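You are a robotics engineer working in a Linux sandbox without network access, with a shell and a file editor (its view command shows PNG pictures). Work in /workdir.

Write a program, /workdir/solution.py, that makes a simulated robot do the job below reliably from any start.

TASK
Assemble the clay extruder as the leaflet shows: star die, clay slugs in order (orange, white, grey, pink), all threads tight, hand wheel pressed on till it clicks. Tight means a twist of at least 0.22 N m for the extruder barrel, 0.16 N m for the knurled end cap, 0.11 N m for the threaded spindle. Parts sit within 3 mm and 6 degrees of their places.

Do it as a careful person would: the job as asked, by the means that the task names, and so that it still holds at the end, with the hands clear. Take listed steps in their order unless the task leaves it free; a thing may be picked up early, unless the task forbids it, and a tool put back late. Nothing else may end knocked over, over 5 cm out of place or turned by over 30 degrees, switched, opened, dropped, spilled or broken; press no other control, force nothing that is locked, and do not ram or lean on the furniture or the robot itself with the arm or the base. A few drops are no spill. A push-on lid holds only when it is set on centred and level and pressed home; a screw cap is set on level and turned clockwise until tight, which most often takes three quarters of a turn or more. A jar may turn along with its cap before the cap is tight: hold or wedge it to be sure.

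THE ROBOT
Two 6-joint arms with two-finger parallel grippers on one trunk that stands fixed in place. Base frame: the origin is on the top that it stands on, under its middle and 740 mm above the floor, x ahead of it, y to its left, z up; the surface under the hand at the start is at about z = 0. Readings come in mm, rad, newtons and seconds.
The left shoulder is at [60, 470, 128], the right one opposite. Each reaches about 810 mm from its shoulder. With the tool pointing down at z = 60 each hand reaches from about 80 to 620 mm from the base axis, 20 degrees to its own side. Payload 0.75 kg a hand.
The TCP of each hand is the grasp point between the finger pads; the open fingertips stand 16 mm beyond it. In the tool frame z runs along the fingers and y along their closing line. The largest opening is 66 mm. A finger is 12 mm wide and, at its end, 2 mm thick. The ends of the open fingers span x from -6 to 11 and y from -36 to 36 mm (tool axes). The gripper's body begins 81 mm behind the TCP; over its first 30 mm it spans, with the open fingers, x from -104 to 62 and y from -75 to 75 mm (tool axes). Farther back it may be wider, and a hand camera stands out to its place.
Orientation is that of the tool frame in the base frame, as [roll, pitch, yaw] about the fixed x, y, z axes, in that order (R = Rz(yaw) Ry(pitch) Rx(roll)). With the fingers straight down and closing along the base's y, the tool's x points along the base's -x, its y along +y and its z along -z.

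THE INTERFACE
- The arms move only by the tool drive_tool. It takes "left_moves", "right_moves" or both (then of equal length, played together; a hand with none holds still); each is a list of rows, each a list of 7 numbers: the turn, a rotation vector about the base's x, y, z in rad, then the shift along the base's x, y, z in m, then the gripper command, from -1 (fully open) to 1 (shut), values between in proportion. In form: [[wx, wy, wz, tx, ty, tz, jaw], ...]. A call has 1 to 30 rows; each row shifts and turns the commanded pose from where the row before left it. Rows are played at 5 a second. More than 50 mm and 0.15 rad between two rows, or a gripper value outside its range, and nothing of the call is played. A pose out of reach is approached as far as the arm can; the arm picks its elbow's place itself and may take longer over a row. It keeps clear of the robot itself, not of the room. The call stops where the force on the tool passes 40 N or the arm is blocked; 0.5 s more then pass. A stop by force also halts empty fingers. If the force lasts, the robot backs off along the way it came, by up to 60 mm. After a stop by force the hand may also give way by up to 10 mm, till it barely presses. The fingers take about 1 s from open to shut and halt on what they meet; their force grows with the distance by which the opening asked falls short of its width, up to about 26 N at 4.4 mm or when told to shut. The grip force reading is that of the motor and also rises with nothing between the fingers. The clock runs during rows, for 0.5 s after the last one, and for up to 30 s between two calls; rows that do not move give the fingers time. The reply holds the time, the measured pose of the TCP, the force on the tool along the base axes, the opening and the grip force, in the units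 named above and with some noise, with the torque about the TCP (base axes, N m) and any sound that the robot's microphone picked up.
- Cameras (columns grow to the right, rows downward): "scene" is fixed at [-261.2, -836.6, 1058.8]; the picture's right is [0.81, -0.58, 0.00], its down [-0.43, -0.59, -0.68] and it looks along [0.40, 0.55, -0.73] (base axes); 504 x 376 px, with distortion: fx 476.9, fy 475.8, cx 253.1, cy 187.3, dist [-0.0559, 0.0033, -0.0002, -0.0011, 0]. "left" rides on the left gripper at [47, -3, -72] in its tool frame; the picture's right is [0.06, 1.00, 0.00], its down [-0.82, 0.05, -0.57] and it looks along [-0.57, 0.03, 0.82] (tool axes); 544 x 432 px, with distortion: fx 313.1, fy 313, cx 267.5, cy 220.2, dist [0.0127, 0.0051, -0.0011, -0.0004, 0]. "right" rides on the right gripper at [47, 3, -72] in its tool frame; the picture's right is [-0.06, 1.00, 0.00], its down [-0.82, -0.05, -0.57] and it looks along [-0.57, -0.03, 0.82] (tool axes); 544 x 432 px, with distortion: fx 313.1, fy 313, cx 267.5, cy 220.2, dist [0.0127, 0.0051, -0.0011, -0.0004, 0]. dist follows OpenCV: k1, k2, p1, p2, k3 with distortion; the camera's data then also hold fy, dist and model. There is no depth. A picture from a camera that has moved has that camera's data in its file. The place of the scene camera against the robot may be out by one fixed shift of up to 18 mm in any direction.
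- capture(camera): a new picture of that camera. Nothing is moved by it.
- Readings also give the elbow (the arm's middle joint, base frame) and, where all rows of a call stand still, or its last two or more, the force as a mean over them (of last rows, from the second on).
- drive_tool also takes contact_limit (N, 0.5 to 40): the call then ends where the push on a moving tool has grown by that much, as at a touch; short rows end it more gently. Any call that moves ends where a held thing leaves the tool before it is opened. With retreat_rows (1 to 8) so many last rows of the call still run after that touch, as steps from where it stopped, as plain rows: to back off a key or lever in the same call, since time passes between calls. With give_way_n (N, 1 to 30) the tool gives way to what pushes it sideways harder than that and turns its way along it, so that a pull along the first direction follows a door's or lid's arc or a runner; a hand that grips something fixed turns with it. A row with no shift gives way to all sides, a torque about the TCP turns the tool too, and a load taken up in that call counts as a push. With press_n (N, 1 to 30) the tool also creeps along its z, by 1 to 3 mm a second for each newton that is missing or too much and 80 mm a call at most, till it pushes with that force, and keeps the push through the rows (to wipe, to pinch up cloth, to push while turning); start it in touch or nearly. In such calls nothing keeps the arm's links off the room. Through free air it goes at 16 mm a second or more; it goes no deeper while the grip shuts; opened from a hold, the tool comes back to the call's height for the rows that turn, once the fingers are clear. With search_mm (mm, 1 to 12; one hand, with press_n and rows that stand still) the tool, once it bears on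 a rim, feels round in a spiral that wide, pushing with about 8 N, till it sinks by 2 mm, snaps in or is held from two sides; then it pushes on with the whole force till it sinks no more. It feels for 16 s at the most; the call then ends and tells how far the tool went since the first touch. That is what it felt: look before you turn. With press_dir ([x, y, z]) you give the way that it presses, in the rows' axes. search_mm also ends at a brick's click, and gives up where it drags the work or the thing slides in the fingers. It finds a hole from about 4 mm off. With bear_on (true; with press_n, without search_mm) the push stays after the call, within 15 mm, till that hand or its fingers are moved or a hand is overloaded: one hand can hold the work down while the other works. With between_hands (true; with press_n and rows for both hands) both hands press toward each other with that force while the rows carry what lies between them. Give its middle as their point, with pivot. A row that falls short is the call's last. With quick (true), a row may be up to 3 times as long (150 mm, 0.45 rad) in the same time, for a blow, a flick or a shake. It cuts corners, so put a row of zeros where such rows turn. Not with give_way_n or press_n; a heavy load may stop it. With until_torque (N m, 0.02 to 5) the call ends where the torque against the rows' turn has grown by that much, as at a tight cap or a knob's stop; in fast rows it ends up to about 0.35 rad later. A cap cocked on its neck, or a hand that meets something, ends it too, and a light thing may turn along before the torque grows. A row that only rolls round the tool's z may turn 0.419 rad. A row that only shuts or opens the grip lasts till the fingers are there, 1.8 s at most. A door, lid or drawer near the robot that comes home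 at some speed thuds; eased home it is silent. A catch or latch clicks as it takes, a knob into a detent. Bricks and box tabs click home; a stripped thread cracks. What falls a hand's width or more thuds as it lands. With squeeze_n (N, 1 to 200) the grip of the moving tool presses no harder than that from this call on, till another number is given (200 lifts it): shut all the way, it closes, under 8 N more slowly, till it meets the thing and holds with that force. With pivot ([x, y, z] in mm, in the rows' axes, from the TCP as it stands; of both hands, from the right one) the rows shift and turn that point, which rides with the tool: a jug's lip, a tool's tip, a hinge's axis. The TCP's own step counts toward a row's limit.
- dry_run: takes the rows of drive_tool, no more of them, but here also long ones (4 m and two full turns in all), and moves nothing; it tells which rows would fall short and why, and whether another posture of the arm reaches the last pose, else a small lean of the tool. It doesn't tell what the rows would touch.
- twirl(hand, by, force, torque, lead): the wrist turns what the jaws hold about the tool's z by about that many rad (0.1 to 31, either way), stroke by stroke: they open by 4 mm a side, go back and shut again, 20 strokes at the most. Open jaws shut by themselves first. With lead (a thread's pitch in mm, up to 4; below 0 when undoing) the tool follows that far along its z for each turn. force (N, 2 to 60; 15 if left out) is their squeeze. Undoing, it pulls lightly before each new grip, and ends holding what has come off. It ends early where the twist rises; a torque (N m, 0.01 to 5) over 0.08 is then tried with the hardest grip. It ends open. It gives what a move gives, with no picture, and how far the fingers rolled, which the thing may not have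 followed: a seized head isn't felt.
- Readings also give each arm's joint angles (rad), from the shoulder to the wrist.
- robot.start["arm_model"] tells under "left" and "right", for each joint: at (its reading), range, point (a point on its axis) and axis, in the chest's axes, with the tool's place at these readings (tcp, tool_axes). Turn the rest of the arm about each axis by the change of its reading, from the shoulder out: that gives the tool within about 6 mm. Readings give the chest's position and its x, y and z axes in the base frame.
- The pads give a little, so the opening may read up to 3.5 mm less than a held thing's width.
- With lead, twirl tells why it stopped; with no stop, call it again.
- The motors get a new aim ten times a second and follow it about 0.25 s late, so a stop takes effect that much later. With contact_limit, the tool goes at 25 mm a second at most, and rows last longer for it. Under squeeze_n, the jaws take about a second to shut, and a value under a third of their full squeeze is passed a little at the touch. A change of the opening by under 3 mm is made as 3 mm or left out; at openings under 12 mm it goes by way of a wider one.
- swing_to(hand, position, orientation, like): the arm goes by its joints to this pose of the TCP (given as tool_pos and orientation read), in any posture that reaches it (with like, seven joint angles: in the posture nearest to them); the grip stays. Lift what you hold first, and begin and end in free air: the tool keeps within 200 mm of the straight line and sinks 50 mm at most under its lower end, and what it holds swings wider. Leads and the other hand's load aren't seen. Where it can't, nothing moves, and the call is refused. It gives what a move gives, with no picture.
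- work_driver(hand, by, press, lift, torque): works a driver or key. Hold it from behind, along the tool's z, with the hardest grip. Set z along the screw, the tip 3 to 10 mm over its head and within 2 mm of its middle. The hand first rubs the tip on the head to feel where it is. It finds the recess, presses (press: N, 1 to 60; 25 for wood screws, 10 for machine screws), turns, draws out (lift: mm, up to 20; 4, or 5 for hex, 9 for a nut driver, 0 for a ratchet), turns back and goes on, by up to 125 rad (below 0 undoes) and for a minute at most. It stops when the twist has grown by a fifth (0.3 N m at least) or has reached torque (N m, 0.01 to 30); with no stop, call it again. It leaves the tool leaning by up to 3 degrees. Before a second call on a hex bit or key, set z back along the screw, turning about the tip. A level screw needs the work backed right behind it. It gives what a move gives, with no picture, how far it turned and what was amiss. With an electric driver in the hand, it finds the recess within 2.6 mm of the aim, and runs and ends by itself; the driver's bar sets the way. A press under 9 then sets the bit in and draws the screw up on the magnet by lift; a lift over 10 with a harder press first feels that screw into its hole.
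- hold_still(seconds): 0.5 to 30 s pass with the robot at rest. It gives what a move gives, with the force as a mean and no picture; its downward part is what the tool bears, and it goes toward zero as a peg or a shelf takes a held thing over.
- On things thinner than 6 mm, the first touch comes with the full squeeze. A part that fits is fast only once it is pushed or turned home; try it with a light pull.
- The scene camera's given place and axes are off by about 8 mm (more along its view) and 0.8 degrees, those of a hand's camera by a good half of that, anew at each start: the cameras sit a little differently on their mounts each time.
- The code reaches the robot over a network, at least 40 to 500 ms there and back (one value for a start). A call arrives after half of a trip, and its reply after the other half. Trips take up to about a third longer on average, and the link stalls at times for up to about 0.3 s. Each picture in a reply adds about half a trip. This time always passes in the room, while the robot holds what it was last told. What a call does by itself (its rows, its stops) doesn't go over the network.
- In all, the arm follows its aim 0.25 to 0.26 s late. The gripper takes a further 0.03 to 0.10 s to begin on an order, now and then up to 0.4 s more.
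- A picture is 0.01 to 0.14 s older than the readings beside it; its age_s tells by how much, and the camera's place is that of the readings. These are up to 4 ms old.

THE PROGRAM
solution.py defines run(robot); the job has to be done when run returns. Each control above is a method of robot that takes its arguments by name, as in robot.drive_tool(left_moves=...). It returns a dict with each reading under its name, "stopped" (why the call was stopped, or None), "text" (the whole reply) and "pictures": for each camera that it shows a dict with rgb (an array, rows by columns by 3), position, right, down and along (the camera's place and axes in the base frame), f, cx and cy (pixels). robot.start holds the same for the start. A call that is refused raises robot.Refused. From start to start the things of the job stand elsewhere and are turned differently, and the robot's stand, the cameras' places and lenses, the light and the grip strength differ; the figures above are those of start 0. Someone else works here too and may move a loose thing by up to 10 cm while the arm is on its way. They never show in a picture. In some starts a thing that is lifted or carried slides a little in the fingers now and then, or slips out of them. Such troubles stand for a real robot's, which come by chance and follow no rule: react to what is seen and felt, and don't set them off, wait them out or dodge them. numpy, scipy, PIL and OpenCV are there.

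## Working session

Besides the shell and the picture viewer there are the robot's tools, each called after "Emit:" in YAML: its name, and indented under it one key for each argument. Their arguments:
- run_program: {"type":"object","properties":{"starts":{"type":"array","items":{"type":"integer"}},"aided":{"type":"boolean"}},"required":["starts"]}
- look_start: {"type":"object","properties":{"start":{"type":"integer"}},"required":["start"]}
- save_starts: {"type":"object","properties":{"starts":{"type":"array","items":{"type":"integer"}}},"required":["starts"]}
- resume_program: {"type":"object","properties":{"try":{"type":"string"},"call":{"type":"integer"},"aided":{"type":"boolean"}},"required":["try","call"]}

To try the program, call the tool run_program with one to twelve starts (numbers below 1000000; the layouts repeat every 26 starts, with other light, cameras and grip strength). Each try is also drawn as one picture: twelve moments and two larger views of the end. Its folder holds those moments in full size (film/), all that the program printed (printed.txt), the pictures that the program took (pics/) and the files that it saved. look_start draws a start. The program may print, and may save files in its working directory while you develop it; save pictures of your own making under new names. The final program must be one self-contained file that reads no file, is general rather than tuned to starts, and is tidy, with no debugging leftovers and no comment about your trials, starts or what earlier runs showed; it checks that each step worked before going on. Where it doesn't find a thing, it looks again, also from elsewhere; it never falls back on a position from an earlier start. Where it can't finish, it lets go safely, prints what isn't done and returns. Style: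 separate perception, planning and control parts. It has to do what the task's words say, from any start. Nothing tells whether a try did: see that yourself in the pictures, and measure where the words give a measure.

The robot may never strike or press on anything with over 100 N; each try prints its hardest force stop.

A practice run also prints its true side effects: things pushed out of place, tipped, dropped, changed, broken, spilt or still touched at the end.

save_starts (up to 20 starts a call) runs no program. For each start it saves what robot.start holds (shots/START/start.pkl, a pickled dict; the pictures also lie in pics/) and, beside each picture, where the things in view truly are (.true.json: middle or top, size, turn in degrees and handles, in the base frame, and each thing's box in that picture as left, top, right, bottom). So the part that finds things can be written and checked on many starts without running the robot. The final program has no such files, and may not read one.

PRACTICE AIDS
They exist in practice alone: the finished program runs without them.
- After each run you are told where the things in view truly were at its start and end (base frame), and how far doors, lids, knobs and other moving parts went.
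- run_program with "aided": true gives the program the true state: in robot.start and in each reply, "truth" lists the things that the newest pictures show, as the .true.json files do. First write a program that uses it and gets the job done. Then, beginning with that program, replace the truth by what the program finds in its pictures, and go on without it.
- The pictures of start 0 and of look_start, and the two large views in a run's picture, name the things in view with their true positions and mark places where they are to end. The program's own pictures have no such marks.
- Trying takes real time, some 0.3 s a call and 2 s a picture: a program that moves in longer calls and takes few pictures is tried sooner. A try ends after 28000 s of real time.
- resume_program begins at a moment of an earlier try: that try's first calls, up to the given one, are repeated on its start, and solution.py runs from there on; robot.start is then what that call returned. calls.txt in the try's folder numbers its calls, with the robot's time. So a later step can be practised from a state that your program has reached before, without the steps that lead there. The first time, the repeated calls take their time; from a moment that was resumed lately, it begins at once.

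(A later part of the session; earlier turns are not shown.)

Emit:
run_program:
  starts: [128,131,133]
  aided: true

```text
start 128: the program ran to its end; ended at 1561 s after 632 calls; force stops 0; side effects: none; picture: runs/070_start128/film.png
truly, at the start (base frame, mm): cast extruder stand middle [346.0, -17.0, 31.0], turned -89.0 degrees; six-sided die holder middle [283.0, 142.0, 27.0], turned -89.0 degrees; star die middle [210.0, 92.0, 14.0], turned -101.0 degrees; orange clay slug middle [207.0, -19.0, 17.0], turned -107.0 degrees; white clay slug middle [206.0, -152.0, 17.0], turned 82.0 degrees; grey clay slug middle [248.0, -104.0, 17.0], turned -80.0 degrees; pink clay slug middle [457.0, -111.0, 17.0], turned -149.0 degrees; extruder piston middle [337.0, -301.0, 18.0], turned -147.0 degrees; extruder barrel middle [482.0, 132.0, 26.0], turned -90.0 degrees; knurled end cap middle [473.0, 48.0, 21.0], turned -139.0 degrees; threaded spindle middle [384.0, -409.0, 20.0], turned -18.0 degrees; hand wheel middle [519.0, 270.0, 19.0], turned 46.0 degrees; spindle block middle [441.0, -285.0, 32.0], turned -89.0 degrees; extruder ware board middle [366.0, -16.0, 5.0], turned -89.0 degrees; square die middle [281.0, 307.0, 14.0], turned -89.0 degrees; clay extruder leaflet middle [644.0, 0.0, 133.0], turned -90.0 degrees
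truly, at the end (base frame, mm): cast extruder stand middle [358.0, -155.0, 31.0], turned -89.0 degrees; six-sided die holder middle [358.0, -155.0, 55.0], turned -151.0 degrees; extruder barrel middle [358.0, -155.0, 110.0], turned 30.0 degrees; knurled end cap middle [358.0, -155.0, 159.0], turned 155.0 degrees; threaded spindle middle [358.0, -155.0, 200.0], turned -25.0 degrees; hand wheel middle [358.0, -155.0, 252.0], turned -29.0 degrees; square die middle [281.0, 306.0, 14.0], turned -89.0 degrees; spindle block middle [438.0, -288.0, 32.0], turned -89.0 degrees; sealed red paint pot middle [666.0, -427.0, 31.0], turned -78.0 degrees; terracotta pinch bowl middle [666.0, 503.0, 26.0], turned -90.0 degrees
The extruder is assembled.

start 131: the program ran to its end; ended at 1503 s after 665 calls; force stops 0; side effects: none; picture: runs/070_start131/film.png
truly, at the start (base frame, mm): cast extruder stand middle [351.0, 0.0, 31.0], turned -90.0 degrees; six-sided die holder middle [291.0, 160.0, 27.0], turned -90.0 degrees; star die middle [219.0, 27.0, 14.0], turned 110.0 degrees; orange clay slug middle [113.0, 28.0, 8.0], turned -164.0 degrees; white clay slug middle [138.0, -38.0, 8.0], turned -15.0 degrees; grey clay slug middle [305.0, -112.0, 17.0], turned 60.0 degrees; pink clay slug middle [489.0, -102.0, 17.0], turned 38.0 degrees; extruder piston middle [328.0, -202.0, 18.0], turned -93.0 degrees; extruder barrel middle [385.0, 112.0, 26.0], turned -105.0 degrees; knurled end cap middle [365.0, -135.0, 21.0], turned -178.0 degrees; threaded spindle middle [374.0, -240.0, 20.0], turned -100.0 degrees; hand wheel middle [378.0, 294.0, 19.0], turned 15.0 degrees; spindle block middle [441.0, -270.0, 32.0], turned -90.0 degrees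; extruder ware board middle [371.0, 0.0, 5.0], turned -90.0 degrees; square die middle [291.0, 325.0, 14.0], turned -90.0 degrees; clay extruder leaflet middle [644.0, 0.0, 133.0], turned -90.0 degrees
truly, at the end (base frame, mm): cast extruder stand middle [283.0, -103.0, 31.0], turned -89.0 degrees; six-sided die holder middle [283.0, -103.0, 55.0], turned -91.0 degrees; extruder barrel middle [283.0, -103.0, 110.0], turned 16.0 degrees; knurled end cap middle [283.0, -103.0, 159.0], turned -146.0 degrees; threaded spindle middle [283.0, -103.0, 200.0], turned -14.0 degrees; hand wheel middle [283.0, -103.0, 252.0], turned -56.0 degrees; square die middle [290.0, 324.0, 14.0], turned -90.0 degrees; spindle block middle [439.0, -272.0, 32.0], turned -90.0 degrees; sealed red paint pot middle [666.0, -427.0, 31.0], turned -78.0 degrees; terracotta pinch bowl middle [666.0, 503.0, 26.0], turned -90.0 degrees
Trouble with 'screw the spindle tight': no free way was found for the hand
The extruder is assembled.

start 133: the program ran to its end; ended at 1783 s after 798 calls; force stops 0; side effects: none; picture: runs/070_start133/film.png
truly, at the start (base frame, mm): cast extruder stand middle [351.0, 0.0, 31.0], turned -90.0 degrees; six-sided die holder middle [291.0, 160.0, 27.0], turned -90.0 degrees; star die middle [235.0, 294.0, 14.0], turned 85.0 degrees; orange clay slug middle [297.0, -108.0, 17.0], turned -175.0 degrees; white clay slug middle [221.0, -77.0, 17.0], turned 49.0 degrees; grey clay slug middle [208.0, -262.0, 17.0], turned -169.0 degrees; pink clay slug middle [371.0, -130.0, 17.0], turned 77.0 degrees; extruder piston middle [327.0, -287.0, 18.0], turned 103.0 degrees; extruder barrel middle [439.0, 104.0, 26.0], turned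 8.0 degrees; knurled end cap middle [452.0, 5.0, 21.0], turned 93.0 degrees; threaded spindle middle [379.0, -306.0, 20.0], turned -92.0 degrees; hand wheel middle [448.0, 221.0, 19.0], turned -113.0 degrees; extruder ware board middle [371.0, 0.0, 5.0], turned -90.0 degrees; spindle block middle [441.0, -270.0, 32.0], turned -90.0 degrees; square die middle [291.0, 325.0, 14.0], turned -90.0 degrees; clay extruder leaflet middle [644.0, 0.0, 133.0], turned -90.0 degrees
truly, at the end (base frame, mm): cast extruder stand middle [319.0, -165.0, 31.0], turned -91.0 degrees; six-sided die holder middle [319.0, -165.0, 55.0], turned -152.0 degrees; extruder barrel middle [319.0, -165.0, 110.0], turned 177.0 degrees; knurled end cap middle [319.0, -165.0, 159.0], turned 29.0 degrees; threaded spindle middle [319.0, -165.0, 200.0], turned 38.0 degrees; hand wheel middle [319.0, -165.0, 252.0], turned 173.0 degrees; square die middle [291.0, 323.0, 14.0], turned -90.0 degrees; spindle block middle [439.0, -273.0, 32.0], turned -90.0 degrees; terracotta pinch bowl middle [666.0, 503.0, 26.0], turned -90.0 degrees
Trouble with 'bring the stand within reach': the orange slug slipped out of the right hand
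Trouble with 'bring the stand within reach': the fingers closed to 0 mm, which is not the width of the orange slug
The extruder is assembled.
```

```bash
cd /workdir/dev; cp final_069.py ../solution.py; ls ../runs/070_start131 | head -20; for s in 131 133; do echo == $s; f=$(ls ../runs/070_start$s/*.txt | grep -v "calls\|printed"); grep -n "spindle\|TROUBLE" $f | grep -v "gauge\|twists" | cut -c1-260 | tail -42; done
```

```text
calls.txt
film
film.png
log.txt
pics
printed.txt
raw.txt
s01.ck
s02.ck
s03.ck
s04.ck
s05.ck
s06.ck
s07.ck
s08.ck
s09.ck
s10.ck
s11.ck
s12.ck
s13.ck
== 131
../runs/070_start131/log.txt:1:FOUND shift [-5.02 -1.03 -0.  ] stand q0.54 ; block q0.98 ; holder q0.88 ; cap q0.93 ; star die q0.96 ; orange slug q0.89 ; pink slug q0.79 ; wheel q1.22 ; square die q1.00 ; piston q1.09 ; white slug q0.74 ; grey slug q0.65 ; ba
../runs/070_start131/log.txt:361:relay spindle tool [ 371.5 -206.6   29.8] tilt 28.7 yaw 79.4 held [-69.9   0.   56. ] tilt 55.0 yaw 180.0 52
../runs/070_start131/log.txt:362:TROUBLE screw the spindle tight no free way was found for the hand 
../runs/070_start131/log.txt:363:FOUND shift [-6.22  0.84  0.  ] stand q0.92 ; block q1.00 ; wheel q1.20 ; square die q0.95 ; spindle q0.52 
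../runs/070_start131/log.txt:364:relay spindle tool [ 371.7 -207.5   29.4] tilt 29.0 yaw 79.3 held [-69.9   0.   56. ] tilt 55.0 yaw 180.0 52
../runs/070_start131/log.txt:365:hover spindle right [ 376.  -180.5   72.6] tilt 28.9 yaw 79.5 seen [ 359.5 -295.4   14.2] tilt 84.0 yaw -99.7 moved [ 4.07 -1.06 -0.05] q 0.63 T[373, -241, 20] y-97 t84 [0, 40]
../runs/070_start131/log.txt:371:set down spindle standing [ 434.6 -272.6   13.8] tilt 0.0 yaw -44.9 [ 437.7 -275.8  100.8] tilt 54.3 yaw 134.9
../runs/070_start131/log.txt:383:hover spindle right [ 437.5 -271.   166. ] tilt 0.5 yaw -152.8 seen [ 434.9 -272.5   13.8] tilt 0.0 yaw 27.1 moved [-0.23 -0.38 -0.04] q 0.63 T[440, -271, 68] y-47 t0 [14, 122]
../runs/070_start131/log.txt:425:DONE screw the spindle tight
../runs/070_start131/log.txt:444:  aim spindle [ 279.8 -104.6  146.7] tilt 0.0 yaw 90.5 moved [-0.06 -0.28  0.72] 0.70 T[284, -103, 200] y-15 t0 [146, 254]
../runs/070_start131/log.txt:466:END {'holder': ([283.0, -103.0, 55.0], 0), 'star die': ([283.0, -103.0, 58.0], 0), 'orange slug': ([284.0, -103.0, 71.0], 0), 'white slug': ([284.0, -103.0, 87.0], 0), 'grey slug': ([283.0, -103.0, 103.0], 0), 'pink slug': ([28
== 133
../runs/070_start133/log.txt:1:FOUND shift [-1.57 -3.05 -0.  ] stand q0.58 ; block q0.96 ; holder q0.88 ; cap q1.02 ; star die q0.84 ; orange slug q0.83 ; pink slug q0.81 ; wheel q1.12 ; square die q0.91 ; piston q1.11 ; white slug q0.77 ; grey slug q0.69 ; ba
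../runs/070_start133/log.txt:22:TROUBLE bring the stand within reach the orange slug slipped out of the right hand 
../runs/070_start133/log.txt:23:FOUND shift [-1.37 -3.03 -0.  ] stand q0.59 ; block q0.95 ; holder q0.85 ; cap q0.97 ; star die q0.91 ; orange slug q0.77 ; pink slug q0.79 ; wheel q1.16 ; square die q0.92 ; piston q1.10 ; white slug q0.79 ; grey slug q0.69 ; b
../runs/070_start133/log.txt:42:TROUBLE bring the stand within reach the fingers closed to 0 mm, which is not the width of the orange slug 
../runs/070_start133/log.txt:43:FOUND shift [-1.75 -2.76 -0.  ] stand q0.57 ; block q1.06 ; holder q0.84 ; cap q1.02 ; star die q0.86 ; orange slug q0.81 ; pink slug q0.76 ; wheel q1.13 ; square die q0.94 ; piston q1.07 ; white slug q0.74 ; grey slug q0.68 ; b
../runs/070_start133/log.txt:433:relay spindle tool [ 373.1 -329.7   27.7] tilt 5.8 yaw 85.4 held [-33.   0.  10.] tilt 90.0 yaw 0.0 33.6
../runs/070_start133/log.txt:434:hover spindle right [ 373.8 -334.3   87.5] tilt 6.0 yaw 85.3 seen [ 376.8 -362.8   14.4] tilt 84.2 yaw -92.7 moved [ 6.25 -1.34 -0.02] q 0.50 T[378, -307, 20] y-90 t84 [0, 40]
../runs/070_start133/log.txt:440:set down spindle lying [144.3 -68.3   4.8] tilt 83.7 yaw 75.7 [136.3 -98.1  18.9] tilt 6.6 yaw -105.0
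../runs/070_start133/log.txt:444:  TRUTH MOVED spindle [130.0, -116.0, 12.0] 84 -> [116.0, -111.0, 11.0] 84 calls 644 645
../runs/070_start133/log.txt:445:relay spindle tool [ 116.7 -155.6   27.1] tilt 30.8 yaw -97.6 held [-69.9   0.   64. ] tilt 55.0 yaw 180.0 52
../runs/070_start133/log.txt:446:hover spindle right [ 100.3 -175.7   80.7] tilt 31.5 yaw -98.2 seen [139.  -60.9   4.9] tilt 83.7 yaw 137.9 moved [-4.68  6.6   0.03] q 0.00 T[116, -111, 11] y155 t84 [-11, 32]
../runs/070_start133/log.txt:447:FOUND shift [-1.52 -2.88  0.  ] spindle q0.43 
../runs/070_start133/log.txt:448:relay spindle tool [ 113.8 -112.6   23. ] tilt 30.8 yaw -105.4 held [-38.    0.   41.7] tilt 55.0 yaw 180.0 21.6
../runs/070_start133/log.txt:449:hover spindle right [  95. -131.   72.] tilt 30.4 yaw -106.2 seen [138.2 -64.5   4.7] tilt 83.7 yaw 128.2 moved [ 1.06  0.05 -0.22] q 0.62 T[116, -111, 11] y155 t84 [-11, 32]
../runs/070_start133/log.txt:455:set down spindle standing [ 439.  -272.6   13.8] tilt 0.0 yaw -44.8 [ 448.4 -281.9   68.2] tilt 55.1 yaw 135.0
../runs/070_start133/log.txt:465:hover spindle right [ 440.9 -274.6  165.3] tilt 0.2 yaw -152.5 seen [ 438.3 -274.5   13.6] tilt 0.0 yaw 27.3 moved [-0.46 -0.44 -0.12] q 0.66 T[440, -272, 68] y20 t0 [14, 122]
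../runs/070_start133/log.txt:507:DONE screw the spindle tight
../runs/070_start133/log.txt:525:  aim spindle [ 316.8 -166.5  146.1] tilt 0.0 yaw 87.8 moved [-0.82  0.33  0.08] 0.70 T[319, -164, 200] y37 t0 [146, 254]
../runs/070_start133/log.txt:547:END {'holder': ([319.0, -165.0, 55.0], 0), 'star die': ([318.0, -165.0, 58.0], 0), 'orange slug': ([319.0, -164.0, 71.0], 0), 'white slug': ([319.0, -166.0, 87.0], 0), 'grey slug': ([318.0, -165.0, 103.0], 0), 'pink slug': ([31
```

```bash
cd /workdir; cmp solution.py runs/069_start125/solution.py && echo same as run 069; grep -c DEV solution.py
```

```text
same as run 069
0
```

Emit:
run_program:
  starts: [135,136,137,138,139,140,141,142,143,144]
  aided: false

```text
start 135: the program ran to its end; ended at 1247 s after 570 calls; force stops 0; side effects: none; picture: runs/071_start135/film.png
truly, at the start (base frame, mm): cast extruder stand middle [351.0, -50.0, 31.0], turned -90.0 degrees; six-sided die holder middle [291.0, 110.0, 27.0], turned -90.0 degrees; star die middle [233.0, 102.0, 14.0], turned 100.0 degrees; orange clay slug middle [159.0, -120.0, 8.0], turned 34.0 degrees; white clay slug middle [233.0, -178.0, 17.0], turned 13.0 degrees; grey clay slug middle [261.0, -247.0, 17.0], turned -54.0 degrees; pink clay slug middle [476.0, -40.0, 17.0], turned -57.0 degrees; extruder piston middle [336.0, -250.0, 18.0], turned 142.0 degrees; extruder barrel middle [440.0, 57.0, 26.0], turned -155.0 degrees; knurled end cap middle [406.0, -167.0, 21.0], turned -46.0 degrees; threaded spindle middle [528.0, -297.0, 14.0], turned 40.0 degrees; hand wheel middle [484.0, 231.0, 19.0], turned -153.0 degrees; extruder ware board middle [371.0, -50.0, 5.0], turned -90.0 degrees; square die middle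 [291.0, 275.0, 14.0], turned -90.0 degrees; spindle block middle [441.0, -320.0, 32.0], turned -90.0 degrees; clay extruder leaflet middle [644.0, -50.0, 133.0], turned -90.0 degrees
truly, at the end (base frame, mm): cast extruder stand middle [334.0, -148.0, 31.0], turned -92.0 degrees; six-sided die holder middle [334.0, -148.0, 55.0], turned -154.0 degrees; extruder barrel middle [334.0, -148.0, 110.0], turned -112.0 degrees; knurled end cap middle [334.0, -148.0, 159.0], turned -43.0 degrees; threaded spindle middle [334.0, -148.0, 200.0], turned -17.0 degrees; hand wheel middle [334.0, -148.0, 252.0], turned 119.0 degrees; spindle block middle [436.0, -323.0, 32.0], turned -87.0 degrees; sealed red paint pot middle [666.0, -477.0, 31.0], turned -78.0 degrees
The extruder is assembled.

start 136: the program ran to its end; ended at 1277 s after 632 calls; force stops 0; side effects: none; picture: runs/071_start136/film.png
truly, at the start (base frame, mm): cast extruder stand middle [384.0, -4.0, 31.0], turned -11.0 degrees; six-sided die holder middle [291.0, 160.0, 27.0], turned -90.0 degrees; star die middle [245.0, 311.0, 14.0], turned 179.0 degrees; orange clay slug middle [325.0, -363.0, 17.0], turned 116.0 degrees; white clay slug middle [244.0, -221.0, 17.0], turned -128.0 degrees; pink clay slug middle [501.0, -91.0, 17.0], turned -34.0 degrees; extruder piston middle [329.0, -212.0, 18.0], turned -15.0 degrees; extruder barrel middle [505.0, 43.0, 26.0], turned -32.0 degrees; knurled end cap middle [409.0, -164.0, 21.0], turned -15.0 degrees; threaded spindle middle [440.0, -376.0, 20.0], turned -26.0 degrees; hand wheel middle [365.0, 282.0, 19.0], turned 21.0 degrees; extruder ware board middle [371.0, 0.0, 5.0], turned -90.0 degrees; spindle block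 middle [441.0, -270.0, 32.0], turned -90.0 degrees; sealed red paint pot middle [666.0, -427.0, 31.0], turned -78.0 degrees; square die middle [291.0, 325.0, 14.0], turned -90.0 degrees; sealed green paint pot middle [691.0, -347.0, 31.0], turned -78.0 degrees
truly, at the end (base frame, mm): cast extruder stand middle [277.0, -113.0, 31.0], turned -11.0 degrees; extruder barrel middle [277.0, -113.0, 110.0], turned -66.0 degrees; knurled end cap middle [277.0, -113.0, 159.0], turned 7.0 degrees; threaded spindle middle [277.0, -113.0, 200.0], turned -5.0 degrees; hand wheel middle [277.0, -113.0, 252.0], turned -38.0 degrees; square die middle [290.0, 324.0, 14.0], turned -90.0 degrees; spindle block middle [438.0, -273.0, 32.0], turned -90.0 degrees; terracotta pinch bowl middle [666.0, 503.0, 26.0], turned -90.0 degrees; sealed red paint pot middle [666.0, -427.0, 31.0], turned -78.0 degrees
Trouble with 'put the white slug in': the white slug slipped out of the right hand
The extruder is assembled.

start 137: the program ran to its end; ended at 1351 s after 646 calls; force stops 0; side effects: none; picture: runs/071_start137/film.png
truly, at the start (base frame, mm): cast extruder stand middle [351.0, 0.0, 31.0], turned -90.0 degrees; six-sided die holder middle [291.0, 160.0, 27.0], turned -90.0 degrees; star die middle [202.0, 274.0, 12.0], turned 112.0 degrees; orange clay slug middle [188.0, -48.0, 13.0], turned -87.0 degrees; white clay slug middle [298.0, -176.0, 17.0], turned -107.0 degrees; grey clay slug middle [146.0, -125.0, 8.0], turned 125.0 degrees; pink clay slug middle [495.0, 60.0, 17.0], turned 142.0 degrees; extruder piston middle [351.0, -326.0, 18.0], turned -176.0 degrees; extruder barrel middle [478.0, -36.0, 26.0], turned -148.0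 degrees; knurled end cap middle [472.0, -153.0, 21.0], turned -18.0 degrees; threaded spindle middle [535.0, -264.0, 16.0], turned 18.0 degrees; hand wheel middle [439.0, 334.0, 19.0], turned -96.0 degrees; extruder ware board middle [371.0, 0.0, 5.0], turned -90.0 degrees; spindle block middle [441.0, -270.0, 32.0], turned -90.0 degrees; square die middle [291.0, 325.0, 14.0], turned -90.0 degrees; clay extruder leaflet middle [644.0, 0.0, 133.0], turned -90.0 degrees
truly, at the end (base frame, mm): cast extruder stand middle [298.0, -155.0, 31.0], turned -93.0 degrees; six-sided die holder middle [298.0, -155.0, 55.0], turned -154.0 degrees; extruder barrel middle [298.0, -155.0, 110.0], turned 103.0 degrees; knurled end cap middle [298.0, -155.0, 159.0], turned -13.0 degrees; threaded spindle middle [298.0, -155.0, 200.0], turned -38.0 degrees; hand wheel middle [298.0, -155.0, 252.0], turned 177.0 degrees; square die middle [290.0, 324.0, 14.0], turned -90.0 degrees; spindle block middle [439.0, -272.0, 32.0], turned -90.0 degrees; terracotta pinch bowl middle [666.0, 503.0, 26.0], turned -90.0 degrees
The extruder is assembled.

start 138: the program ran to its end; ended at 1611 s after 779 calls; force stops 0; side effects: none; picture: runs/071_start138/film.png
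truly, at the start (base frame, mm): cast extruder stand middle [301.0, 0.0, 31.0], turned -90.0 degrees; six-sided die holder middle [83.0, 88.0, 18.0], turned 31.0 degrees; star die middle [166.0, 85.0, 14.0], turned -100.0 degrees; orange clay slug middle [149.0, -240.0, 14.0], turned 1.0 degrees; white clay slug middle [178.0, -347.0, 17.0], turned 163.0 degrees; grey clay slug middle [255.0, -207.0, 17.0], turned 151.0 degrees; pink clay slug middle [404.0, -50.0, 17.0], turned -57.0 degrees; extruder piston middle [279.0, -345.0, 18.0], turned -133.0 degrees; extruder barrel middle [404.0, 56.0, 26.0], turned 165.0 degrees; knurled end cap middle [312.0, -199.0, 21.0], turned 98.0 degrees; threaded spindle middle [319.0, -285.0, 20.0], turned 116.0 degrees; hand wheel middle [373.0, 328.0, 19.0], turned -25.0 degrees; extruder ware board middle [321.0, 0.0, 5.0], turned -90.0 degrees; spindle block middle [391.0, -270.0, 32.0], turned -90.0 degrees; clay extruder leaflet middle [594.0, 0.0, 133.0], turned -90.0 degrees; square die middle [241.0, 325.0, 14.0], turned -90.0 degrees
truly, at the end (base frame, mm): cast extruder stand middle [228.0, -97.0, 31.0], turned -89.0 degrees; six-sided die holder middle [228.0, -97.0, 55.0], turned 89.0 degrees; extruder barrel middle [228.0, -97.0, 110.0], turned -143.0 degrees; knurled end cap middle [228.0, -97.0, 159.0], turned -142.0 degrees; threaded spindle middle [228.0, -97.0, 200.0], turned -12.0 degrees; hand wheel middle [228.0, -97.0, 252.0], turned -97.0 degrees; square die middle [240.0, 324.0, 14.0], turned -90.0 degrees; spindle block middle [388.0, -273.0, 32.0], turned -90.0 degrees; sealed red paint pot middle [616.0, -427.0, 31.0], turned -78.0 degrees; terracotta pinch bowl middle [616.0, 503.0, 26.0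], turned -90.0 degrees
Trouble with 'bring the stand within reach': no free way was found for the hand
Trouble with 'seat the die holder': the holder slipped out of the right hand
Trouble with 'put the orange slug in': the orange slug slipped out of the right hand
The extruder is assembled.

start 139: the program ran to its end; ended at 1363 s after 630 calls; force stops 0; side effects: none; picture: runs/071_start139/film.png
truly, at the start (base frame, mm): cast extruder stand middle [301.0, 0.0, 31.0], turned -90.0 degrees; six-sided die holder middle [241.0, 160.0, 27.0], turned -90.0 degrees; star die middle [191.0, 222.0, 14.0], turned 146.0 degrees; orange clay slug middle [118.0, -206.0, 8.0], turned -11.0 degrees; white clay slug middle [214.0, -141.0, 17.0], turned -158.0 degrees; pink clay slug middle [291.0, -160.0, 17.0], turned -90.0 degrees; extruder piston middle [297.0, -346.0, 18.0], turned -111.0 degrees; extruder barrel middle [429.0, -23.0, 26.0], turned -172.0 degrees; knurled end cap middle [424.0, -112.0, 21.0], turned 123.0 degrees; threaded spindle middle [362.0, -374.0, 20.0], turned -156.0 degrees; hand wheel middle [453.0, 295.0, 19.0], turned -167.0 degrees; spindle block middle [391.0, -270.0, 32.0], turned -90.0 degrees; extruder ware board middle [321.0, 0.0, 5.0], turned -90.0 degrees; sealed red paint pot middle [616.0, -427.0, 31.0], turned -78.0 degrees; sealed green paint pot middle [641.0, -347.0, 31.0], turned -78.0 degrees; clay extruder leaflet middle [598.0, 9.0, 133.0], turned -91.0 degrees
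truly, at the end (base frame, mm): cast extruder stand middle [321.0, -139.0, 31.0], turned -87.0 degrees; six-sided die holder middle [321.0, -139.0, 55.0], turned -148.0 degrees; extruder barrel middle [321.0, -139.0, 110.0], turned -114.0 degrees; knurled end cap middle [321.0, -139.0, 159.0], turned 130.0 degrees; threaded spindle middle [321.0, -139.0, 200.0], turned -28.0 degrees; hand wheel middle [321.0, -139.0, 252.0], turned 118.0 degrees; square die middle [241.0, 324.0, 14.0], turned -90.0 degrees; spindle block middle [390.0, -272.0, 32.0], turned -90.0 degrees; sealed red paint pot middle [616.0, -427.0, 31.0], turned -78.0 degrees; terracotta pinch bowl middle [616.0, 503.0, 26.0], turned -90.0 degrees
The extruder is assembled.

start 140: the program ran to its end; ended at 1335 s after 627 calls; force stops 0; side effects: none; picture: runs/071_start140/film.png
truly, at the start (base frame, mm): cast extruder stand middle [351.0, 0.0, 31.0], turned -90.0 degrees; six-sided die holder middle [291.0, 160.0, 27.0], turned -90.0 degrees; star die middle [244.0, 239.0, 14.0], turned -124.0 degrees; orange clay slug middle [298.0, 104.0, 17.0], turned -145.0 degrees; white clay slug middle [246.0, -398.0, 17.0], turned -12.0 degrees; grey clay slug middle [198.0, -104.0, 13.0], turned -115.0 degrees; pink clay slug middle [382.0, 177.0, 17.0], turned 17.0 degrees; extruder piston middle [359.0, -230.0, 18.0], turned -63.0 degrees; extruder barrel middle [465.0, 18.0, 26.0], turned 103.0 degrees; knurled end cap middle [486.0, -75.0, 21.0], turned 43.0 degrees; threaded spindle middle [533.0, -277.0, 16.0], turned 59.0 degrees; hand wheel middle [454.0, 295.0, 19.0], turned -99.0 degrees; extruder ware board middle [371.0, 0.0, 5.0], turned -90.0 degrees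; square die middle [291.0, 325.0, 14.0], turned -90.0 degrees; spindle block middle [441.0, -270.0, 32.0], turned -90.0 degrees; clay extruder leaflet middle [644.0, 0.0, 133.0], turned -90.0 degrees
truly, at the end (base frame, mm): cast extruder stand middle [293.0, -135.0, 31.0], turned -91.0 degrees; six-sided die holder middle [293.0, -135.0, 55.0], turned -153.0 degrees; extruder barrel middle [293.0, -135.0, 110.0], turned 43.0 degrees; knurled end cap middle [293.0, -135.0, 159.0], turned 53.0 degrees; hand wheel middle [293.0, -135.0, 252.0], turned -170.0 degrees; square die middle [290.0, 324.0, 14.0], turned -90.0 degrees; spindle block middle [439.0, -272.0, 32.0], turned -90.0 degrees; sealed red paint pot middle [666.0, -427.0, 31.0], turned -78.0 degrees; terracotta pinch bowl middle [666.0, 503.0, 26.0], turned -90.0 degrees
The extruder is assembled.

start 141: the program ran to its end; ended at 1346 s after 607 calls; force stops 0; side effects: none; picture: runs/071_start141/film.png
truly, at the start (base frame, mm): cast extruder stand middle [345.0, 63.0, 31.0], turned 0.0 degrees; six-sided die holder middle [291.0, 160.0, 27.0], turned -90.0 degrees; star die middle [216.0, 66.0, 14.0], turned 172.0 degrees; orange clay slug middle [275.0, -274.0, 17.0], turned -27.0 degrees; white clay slug middle [320.0, -159.0, 17.0], turned 124.0 degrees; grey clay slug middle [199.0, 17.0, 14.0], turned -29.0 degrees; pink clay slug middle [471.0, -183.0, 17.0], turned -27.0 degrees; extruder piston middle [346.0, -340.0, 18.0], turned 117.0 degrees; extruder barrel middle [469.0, -16.0, 26.0], turned -176.0 degrees; knurled end cap middle [473.0, -107.0, 21.0], turned 101.0 degrees; threaded spindle middle [450.0, -353.0, 20.0], turned -34.0 degrees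; hand wheel middle [406.0, 337.0, 19.0], turned -126.0 degrees; extruder ware board middle [371.0, 0.0, 5.0], turned -90.0 degrees; clay extruder leaflet middle [644.0, 0.0, 133.0], turned -90.0 degrees; spindle block middle [441.0, -270.0, 32.0], turned -90.0 degrees; square die middle [291.0, 325.0, 14.0], turned -90.0 degrees
truly, at the end (base frame, mm): cast extruder stand middle [299.0, -156.0, 31.0], turned 17.0 degrees; six-sided die holder middle [299.0, -156.0, 55.0], turned -104.0 degrees; extruder barrel middle [299.0, -156.0, 110.0], turned 148.0 degrees; knurled end cap middle [299.0, -156.0, 159.0], turned 124.0 degrees; threaded spindle middle [299.0, -156.0, 200.0], turned 7.0 degrees; hand wheel middle [299.0, -156.0, 252.0], turned 163.0 degrees; square die middle [290.0, 323.0, 14.0], turned -90.0 degrees; spindle block middle [439.0, -273.0, 32.0], turned -90.0 degrees; sealed red paint pot middle [666.0, -427.0, 31.0], turned -78.0 degrees
The extruder is assembled.

start 142: the program ran to its end; ended at 1403 s after 670 calls; force stops 0; side effects: none; picture: runs/071_start142/film.png
truly, at the start (base frame, mm): cast extruder stand middle [374.0, 8.0, 31.0], turned 30.0 degrees; six-sided die holder middle [149.0, 159.0, 18.0], turned 39.0 degrees; star die middle [138.0, -20.0, 5.0], turned -66.0 degrees; orange clay slug middle [219.0, -316.0, 17.0], turned 22.0 degrees; white clay slug middle [320.0, -278.0, 17.0], turned 172.0 degrees; grey clay slug middle [285.0, -122.0, 17.0], turned -148.0 degrees; pink clay slug middle [433.0, -151.0, 17.0], turned 153.0 degrees; extruder piston middle [332.0, -211.0, 18.0], turned -19.0 degrees; extruder barrel middle [507.0, 80.0, 26.0], turned -154.0 degrees; knurled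 end cap middle [480.0, 179.0, 21.0], turned 6.0 degrees; threaded spindle middle [390.0, -363.0, 20.0], turned -54.0 degrees; hand wheel middle [394.0, 277.0, 19.0], turned 28.0 degrees; extruder ware board middle [371.0, 0.0, 5.0], turned -90.0 degrees; spindle block middle [441.0, -270.0, 32.0], turned -90.0 degrees; clay extruder leaflet middle [650.0, -22.0, 133.0], turned -90.0 degrees
truly, at the end (base frame, mm): cast extruder stand middle [313.0, -124.0, 31.0], turned 29.0 degrees; six-sided die holder middle [313.0, -124.0, 55.0], turned 27.0 degrees; extruder barrel middle [313.0, -124.0, 110.0], turned -30.0 degrees; knurled end cap middle [313.0, -124.0, 159.0], turned -77.0 degrees; threaded spindle middle [313.0, -124.0, 200.0], turned -20.0 degrees; hand wheel middle [313.0, -124.0, 252.0], turned -32.0 degrees; square die middle [290.0, 324.0, 14.0], turned -90.0 degrees; spindle block middle [438.0, -273.0, 32.0], turned -90.0 degrees; sealed red paint pot middle [666.0, -427.0, 31.0], turned -78.0 degrees
Trouble with 'seat the die holder': the holder slipped out of the right hand
Trouble with 'put the grey slug in': the grey slug slipped out of the right hand
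The extruder is assembled.

start 143: the program ran to its end; ended at 1484 s after 735 calls; force stops 0; side effects: none; picture: runs/071_start143/film.png
truly, at the start (base frame, mm): cast extruder stand middle [351.0, -50.0, 31.0], turned -90.0 degrees; six-sided die holder middle [291.0, 110.0, 27.0], turned -90.0 degrees; star die middle [159.0, 7.0, 5.0], turned -93.0 degrees; orange clay slug middle [112.0, -353.0, 8.0], turned -92.0 degrees; white clay slug middle [262.0, -233.0, 17.0], turned -166.0 degrees; grey clay slug middle [185.0, -338.0, 8.0], turned 99.0 degrees; pink clay slug middle [499.0, -116.0, 17.0], turned 25.0 degrees; extruder piston middle [356.0, -323.0, 18.0], turned 25.0 degrees; extruder barrel middle [471.0, -51.0, 26.0], turned -91.0 degrees; knurled end cap middle [433.0, -176.0, 21.0], turned 22.0 degrees; threaded spindle middle [508.0, -288.0, 20.0], turned -103.0 degrees; hand wheel middle [525.0, 223.0, 19.0], turned 22.0 degrees; spindle block middle [441.0, -320.0, 32.0], turned -90.0 degrees; square die middle [291.0, 275.0, 14.0], turned -90.0 degrees; terracotta pinch bowl middle [666.0, 453.0, 26.0], turned -90.0 degrees; extruder ware board middle [371.0, -50.0, 5.0], turned -90.0 degrees
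truly, at the end (base frame, mm): cast extruder stand middle [276.0, -129.0, 31.0], turned -92.0 degrees; six-sided die holder middle [276.0, -128.0, 55.0], turned -93.0 degrees; extruder barrel middle [276.0, -128.0, 110.0], turned 45.0 degrees; knurled end cap middle [276.0, -128.0, 159.0], turned 44.0 degrees; threaded spindle middle [276.0, -128.0, 200.0], turned 142.0 degrees; hand wheel middle [276.0, -128.0, 252.0], turned -98.0 degrees; spindle block middle [437.0, -323.0, 32.0], turned -90.0 degrees; square die middle [290.0, 274.0, 14.0], turned -90.0 degrees; sealed red paint pot middle [666.0, -477.0, 31.0], turned -78.0 degrees; terracotta pinch bowl middle [666.0, 453.0, 26.0], turned -90.0 degrees
Trouble with 'screw the barrel tight': the barrel slipped out of the right hand
Trouble with 'put the white slug in': the white slug slipped out of the right hand
Trouble with 'screw the cap tight': the cap slipped out of the right hand
The extruder is assembled.

start 144: the program ran to its end; ended at 1657 s after 733 calls; force stops 0; side effects: none; picture: runs/071_start144/film.png
truly, at the start (base frame, mm): cast extruder stand middle [351.0, 0.0, 31.0], turned -90.0 degrees; six-sided die holder middle [291.0, 160.0, 27.0], turned -90.0 degrees; star die middle [196.0, 269.0, 10.0], turned -61.0 degrees; orange clay slug middle [286.0, -104.0, 17.0], turned 11.0 degrees; white clay slug middle [148.0, -184.0, 8.0], turned -65.0 degrees; grey clay slug middle [274.0, -321.0, 17.0], turned 18.0 degrees; pink clay slug middle [442.0, -30.0, 17.0], turned 73.0 degrees; extruder piston middle [352.0, -299.0, 18.0], turned -170.0 degrees; extruder barrel middle [482.0, 154.0, 26.0], turned 80.0 degrees; knurled end cap middle [500.0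, -127.0, 21.0], turned 51.0 degrees; threaded spindle middle [375.0, -397.0, 20.0], turned -119.0 degrees; hand wheel middle [449.0, 326.0, 19.0], turned 26.0 degrees; spindle block middle [441.0, -270.0, 32.0], turned -90.0 degrees; extruder ware board middle [371.0, 0.0, 5.0], turned -90.0 degrees; square die middle [291.0, 325.0, 14.0], turned -90.0 degrees; clay extruder leaflet middle [644.0, 0.0, 133.0], turned -90.0 degrees
truly, at the end (base frame, mm): cast extruder stand middle [281.0, -137.0, 31.0], turned -89.0 degrees; six-sided die holder middle [281.0, -137.0, 55.0], turned -150.0 degrees; extruder barrel middle [281.0, -137.0, 110.0], turned -60.0 degrees; knurled end cap middle [281.0, -137.0, 159.0], turned 44.0 degrees; hand wheel middle [281.0, -137.0, 252.0], turned -46.0 degrees; square die middle [290.0, 324.0, 14.0], turned -90.0 degrees; spindle block middle [439.0, -273.0, 32.0], turned -90.0 degrees; sealed red paint pot middle [666.0, -427.0, 31.0], turned -78.0 degrees; terracotta pinch bowl middle [666.0, 503.0, 26.0], turned -90.0 degrees
Trouble with 'screw the barrel tight': the barrel slipped out of the right hand
Trouble with 'screw the cap tight': the cap slipped out of the right hand
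The extruder is assembled.
```

```bash
cd /workdir/dev; python3 peeks.py 071 135:334:-148 136:277:-113 137:298:-155 138:228:-97 139:321:-139 140:293:-135 141:299:-156 142:313:-124 143:276:-128 144:281:-137; cd ..; cat runs/069_start*/printed.txt runs/071_start*/printed.txt | sort | uniq -c | sort -rn; grep -l slipped runs/069_start*/printed.txt runs/071_start*/printed.txt | wc -l; cat runs/069_start*/printed.txt runs/071_start*/printed.txt | grep -c slipped
```

```text
135 6
136 6
137 6
138 6
139 6
140 6
141 6
142 6
143 6
144 6
     20 The extruder is assembled.
      3 Trouble with 'seat the die holder': the holder slipped out of the right hand
      2 Trouble with 'screw the cap tight': the cap slipped out of the right hand
      2 Trouble with 'screw the barrel tight': the barrel slipped out of the right hand
      2 Trouble with 'put the white slug in': the white slug slipped out of the right hand
      1 Trouble with 'screw the spindle tight': the spindle does not go into the block
      1 Trouble with 'screw the spindle tight': the spindle could not be taken squarely
      1 Trouble with 'screw the spindle tight': the fingers closed to 0 mm, which is not the width of the spindle
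      1 Trouble with 'screw the spindle tight': no free way was found for the hand
      1 Trouble with 'put the pink slug in': the pink slug slipped out of the right hand
      1 Trouble with 'put the orange slug in': the orange slug slipped out of the right hand
      1 Trouble with 'put the grey slug in': the grey slug slipped out of the right hand
      1 Trouble with 'press the hand wheel on': the wheel slipped out of the right hand
      1 Trouble with 'bring the stand within reach': no free way was found for the hand
7
13
```

View /workdir/out/a.png

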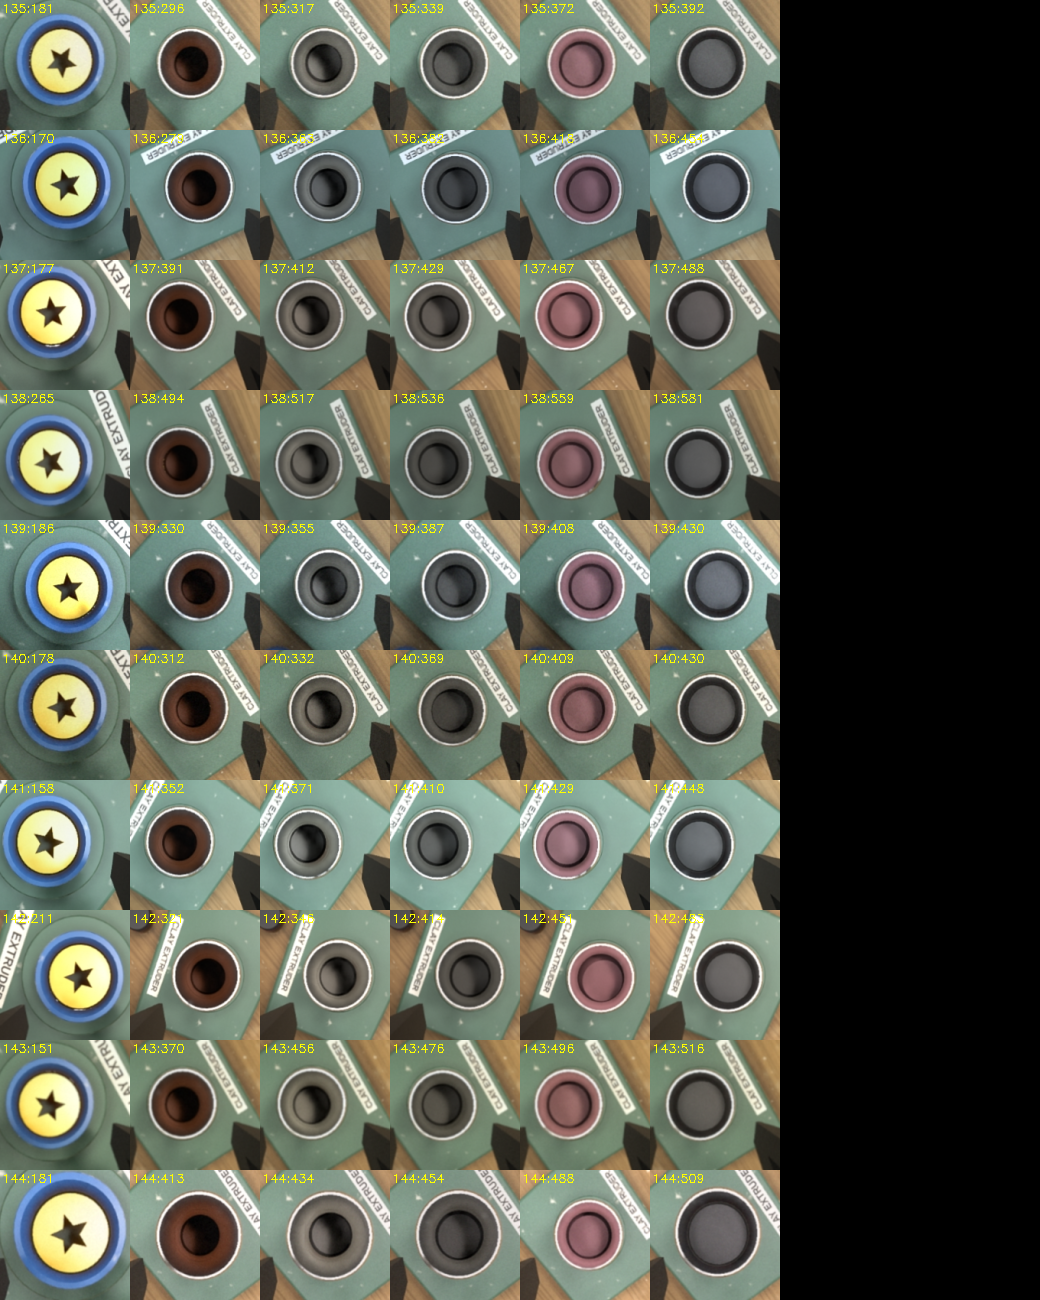

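View /workdir/runs/071_start143/film.png

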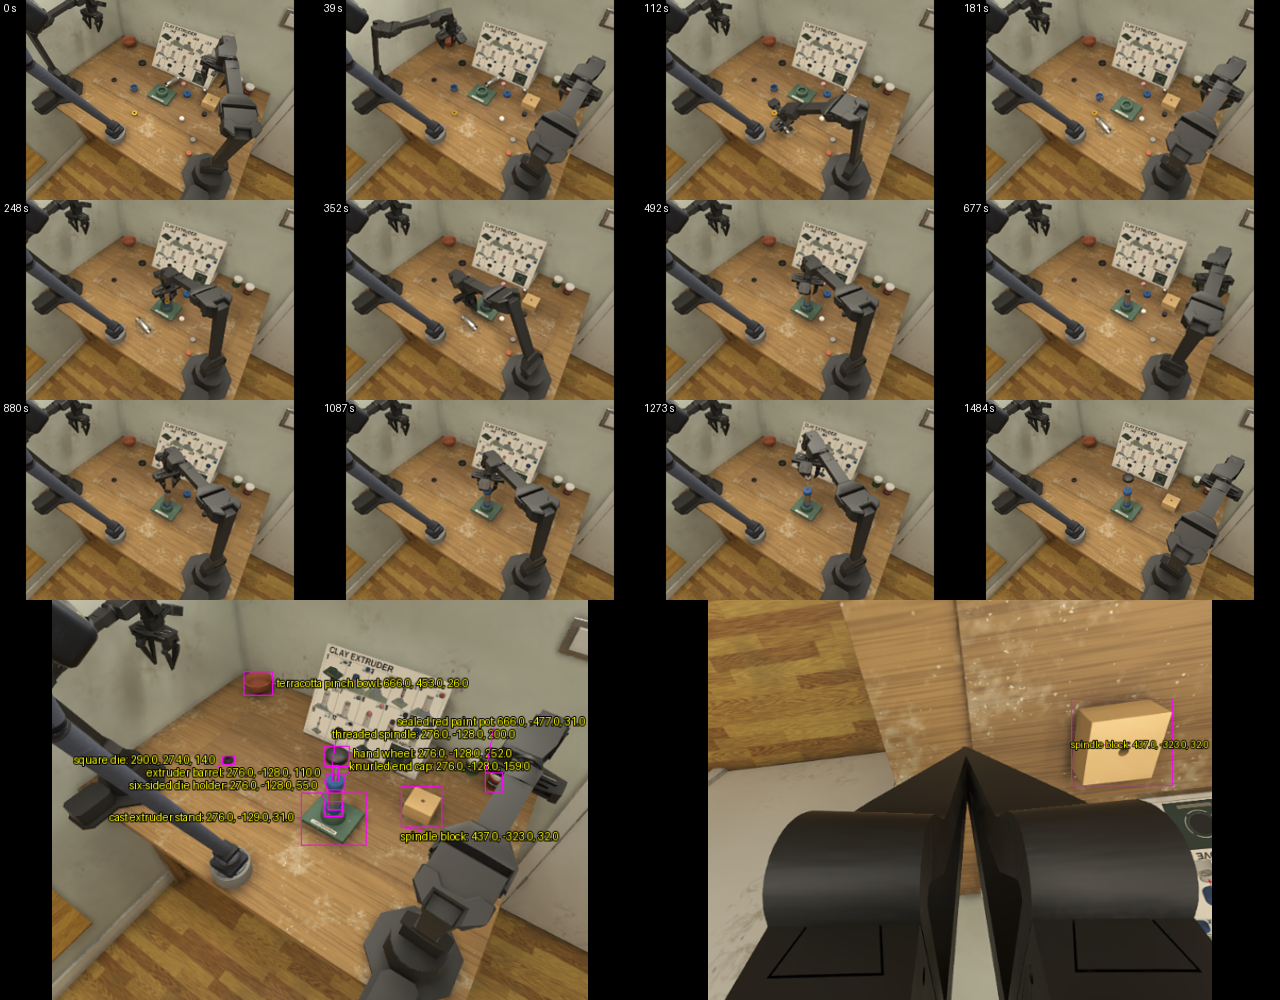

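```bash
cd /workdir; cmp solution.py runs/071_start135/solution.py && echo "identical to the tested file"; grep -n -i "#.*\(trial\|debug\|todo\|start [0-9]\|earlier\|practice\)" solution.py; grep -n "open(\|pickle\|truth\|imwrite\|np.load\|print(" solution.py
```

```text
identical to the tested file
876:def footprint(name, R):
897:        answers = np.array([cv2.filter2D(votes, -1, footprint(name, R)) for R in turns])
2164:        print(f"The {name} went into the {tube}, but is not seen to lie flat at its seat.")
2310:                print(f"Trouble with '{words}': {trouble}")
2324:            print(f"Trouble with taking the hands clear: {trouble}")
2325:    print("Not done: " + "; ".join(words for words, _ in steps) if steps else "The extruder is assembled.")
```

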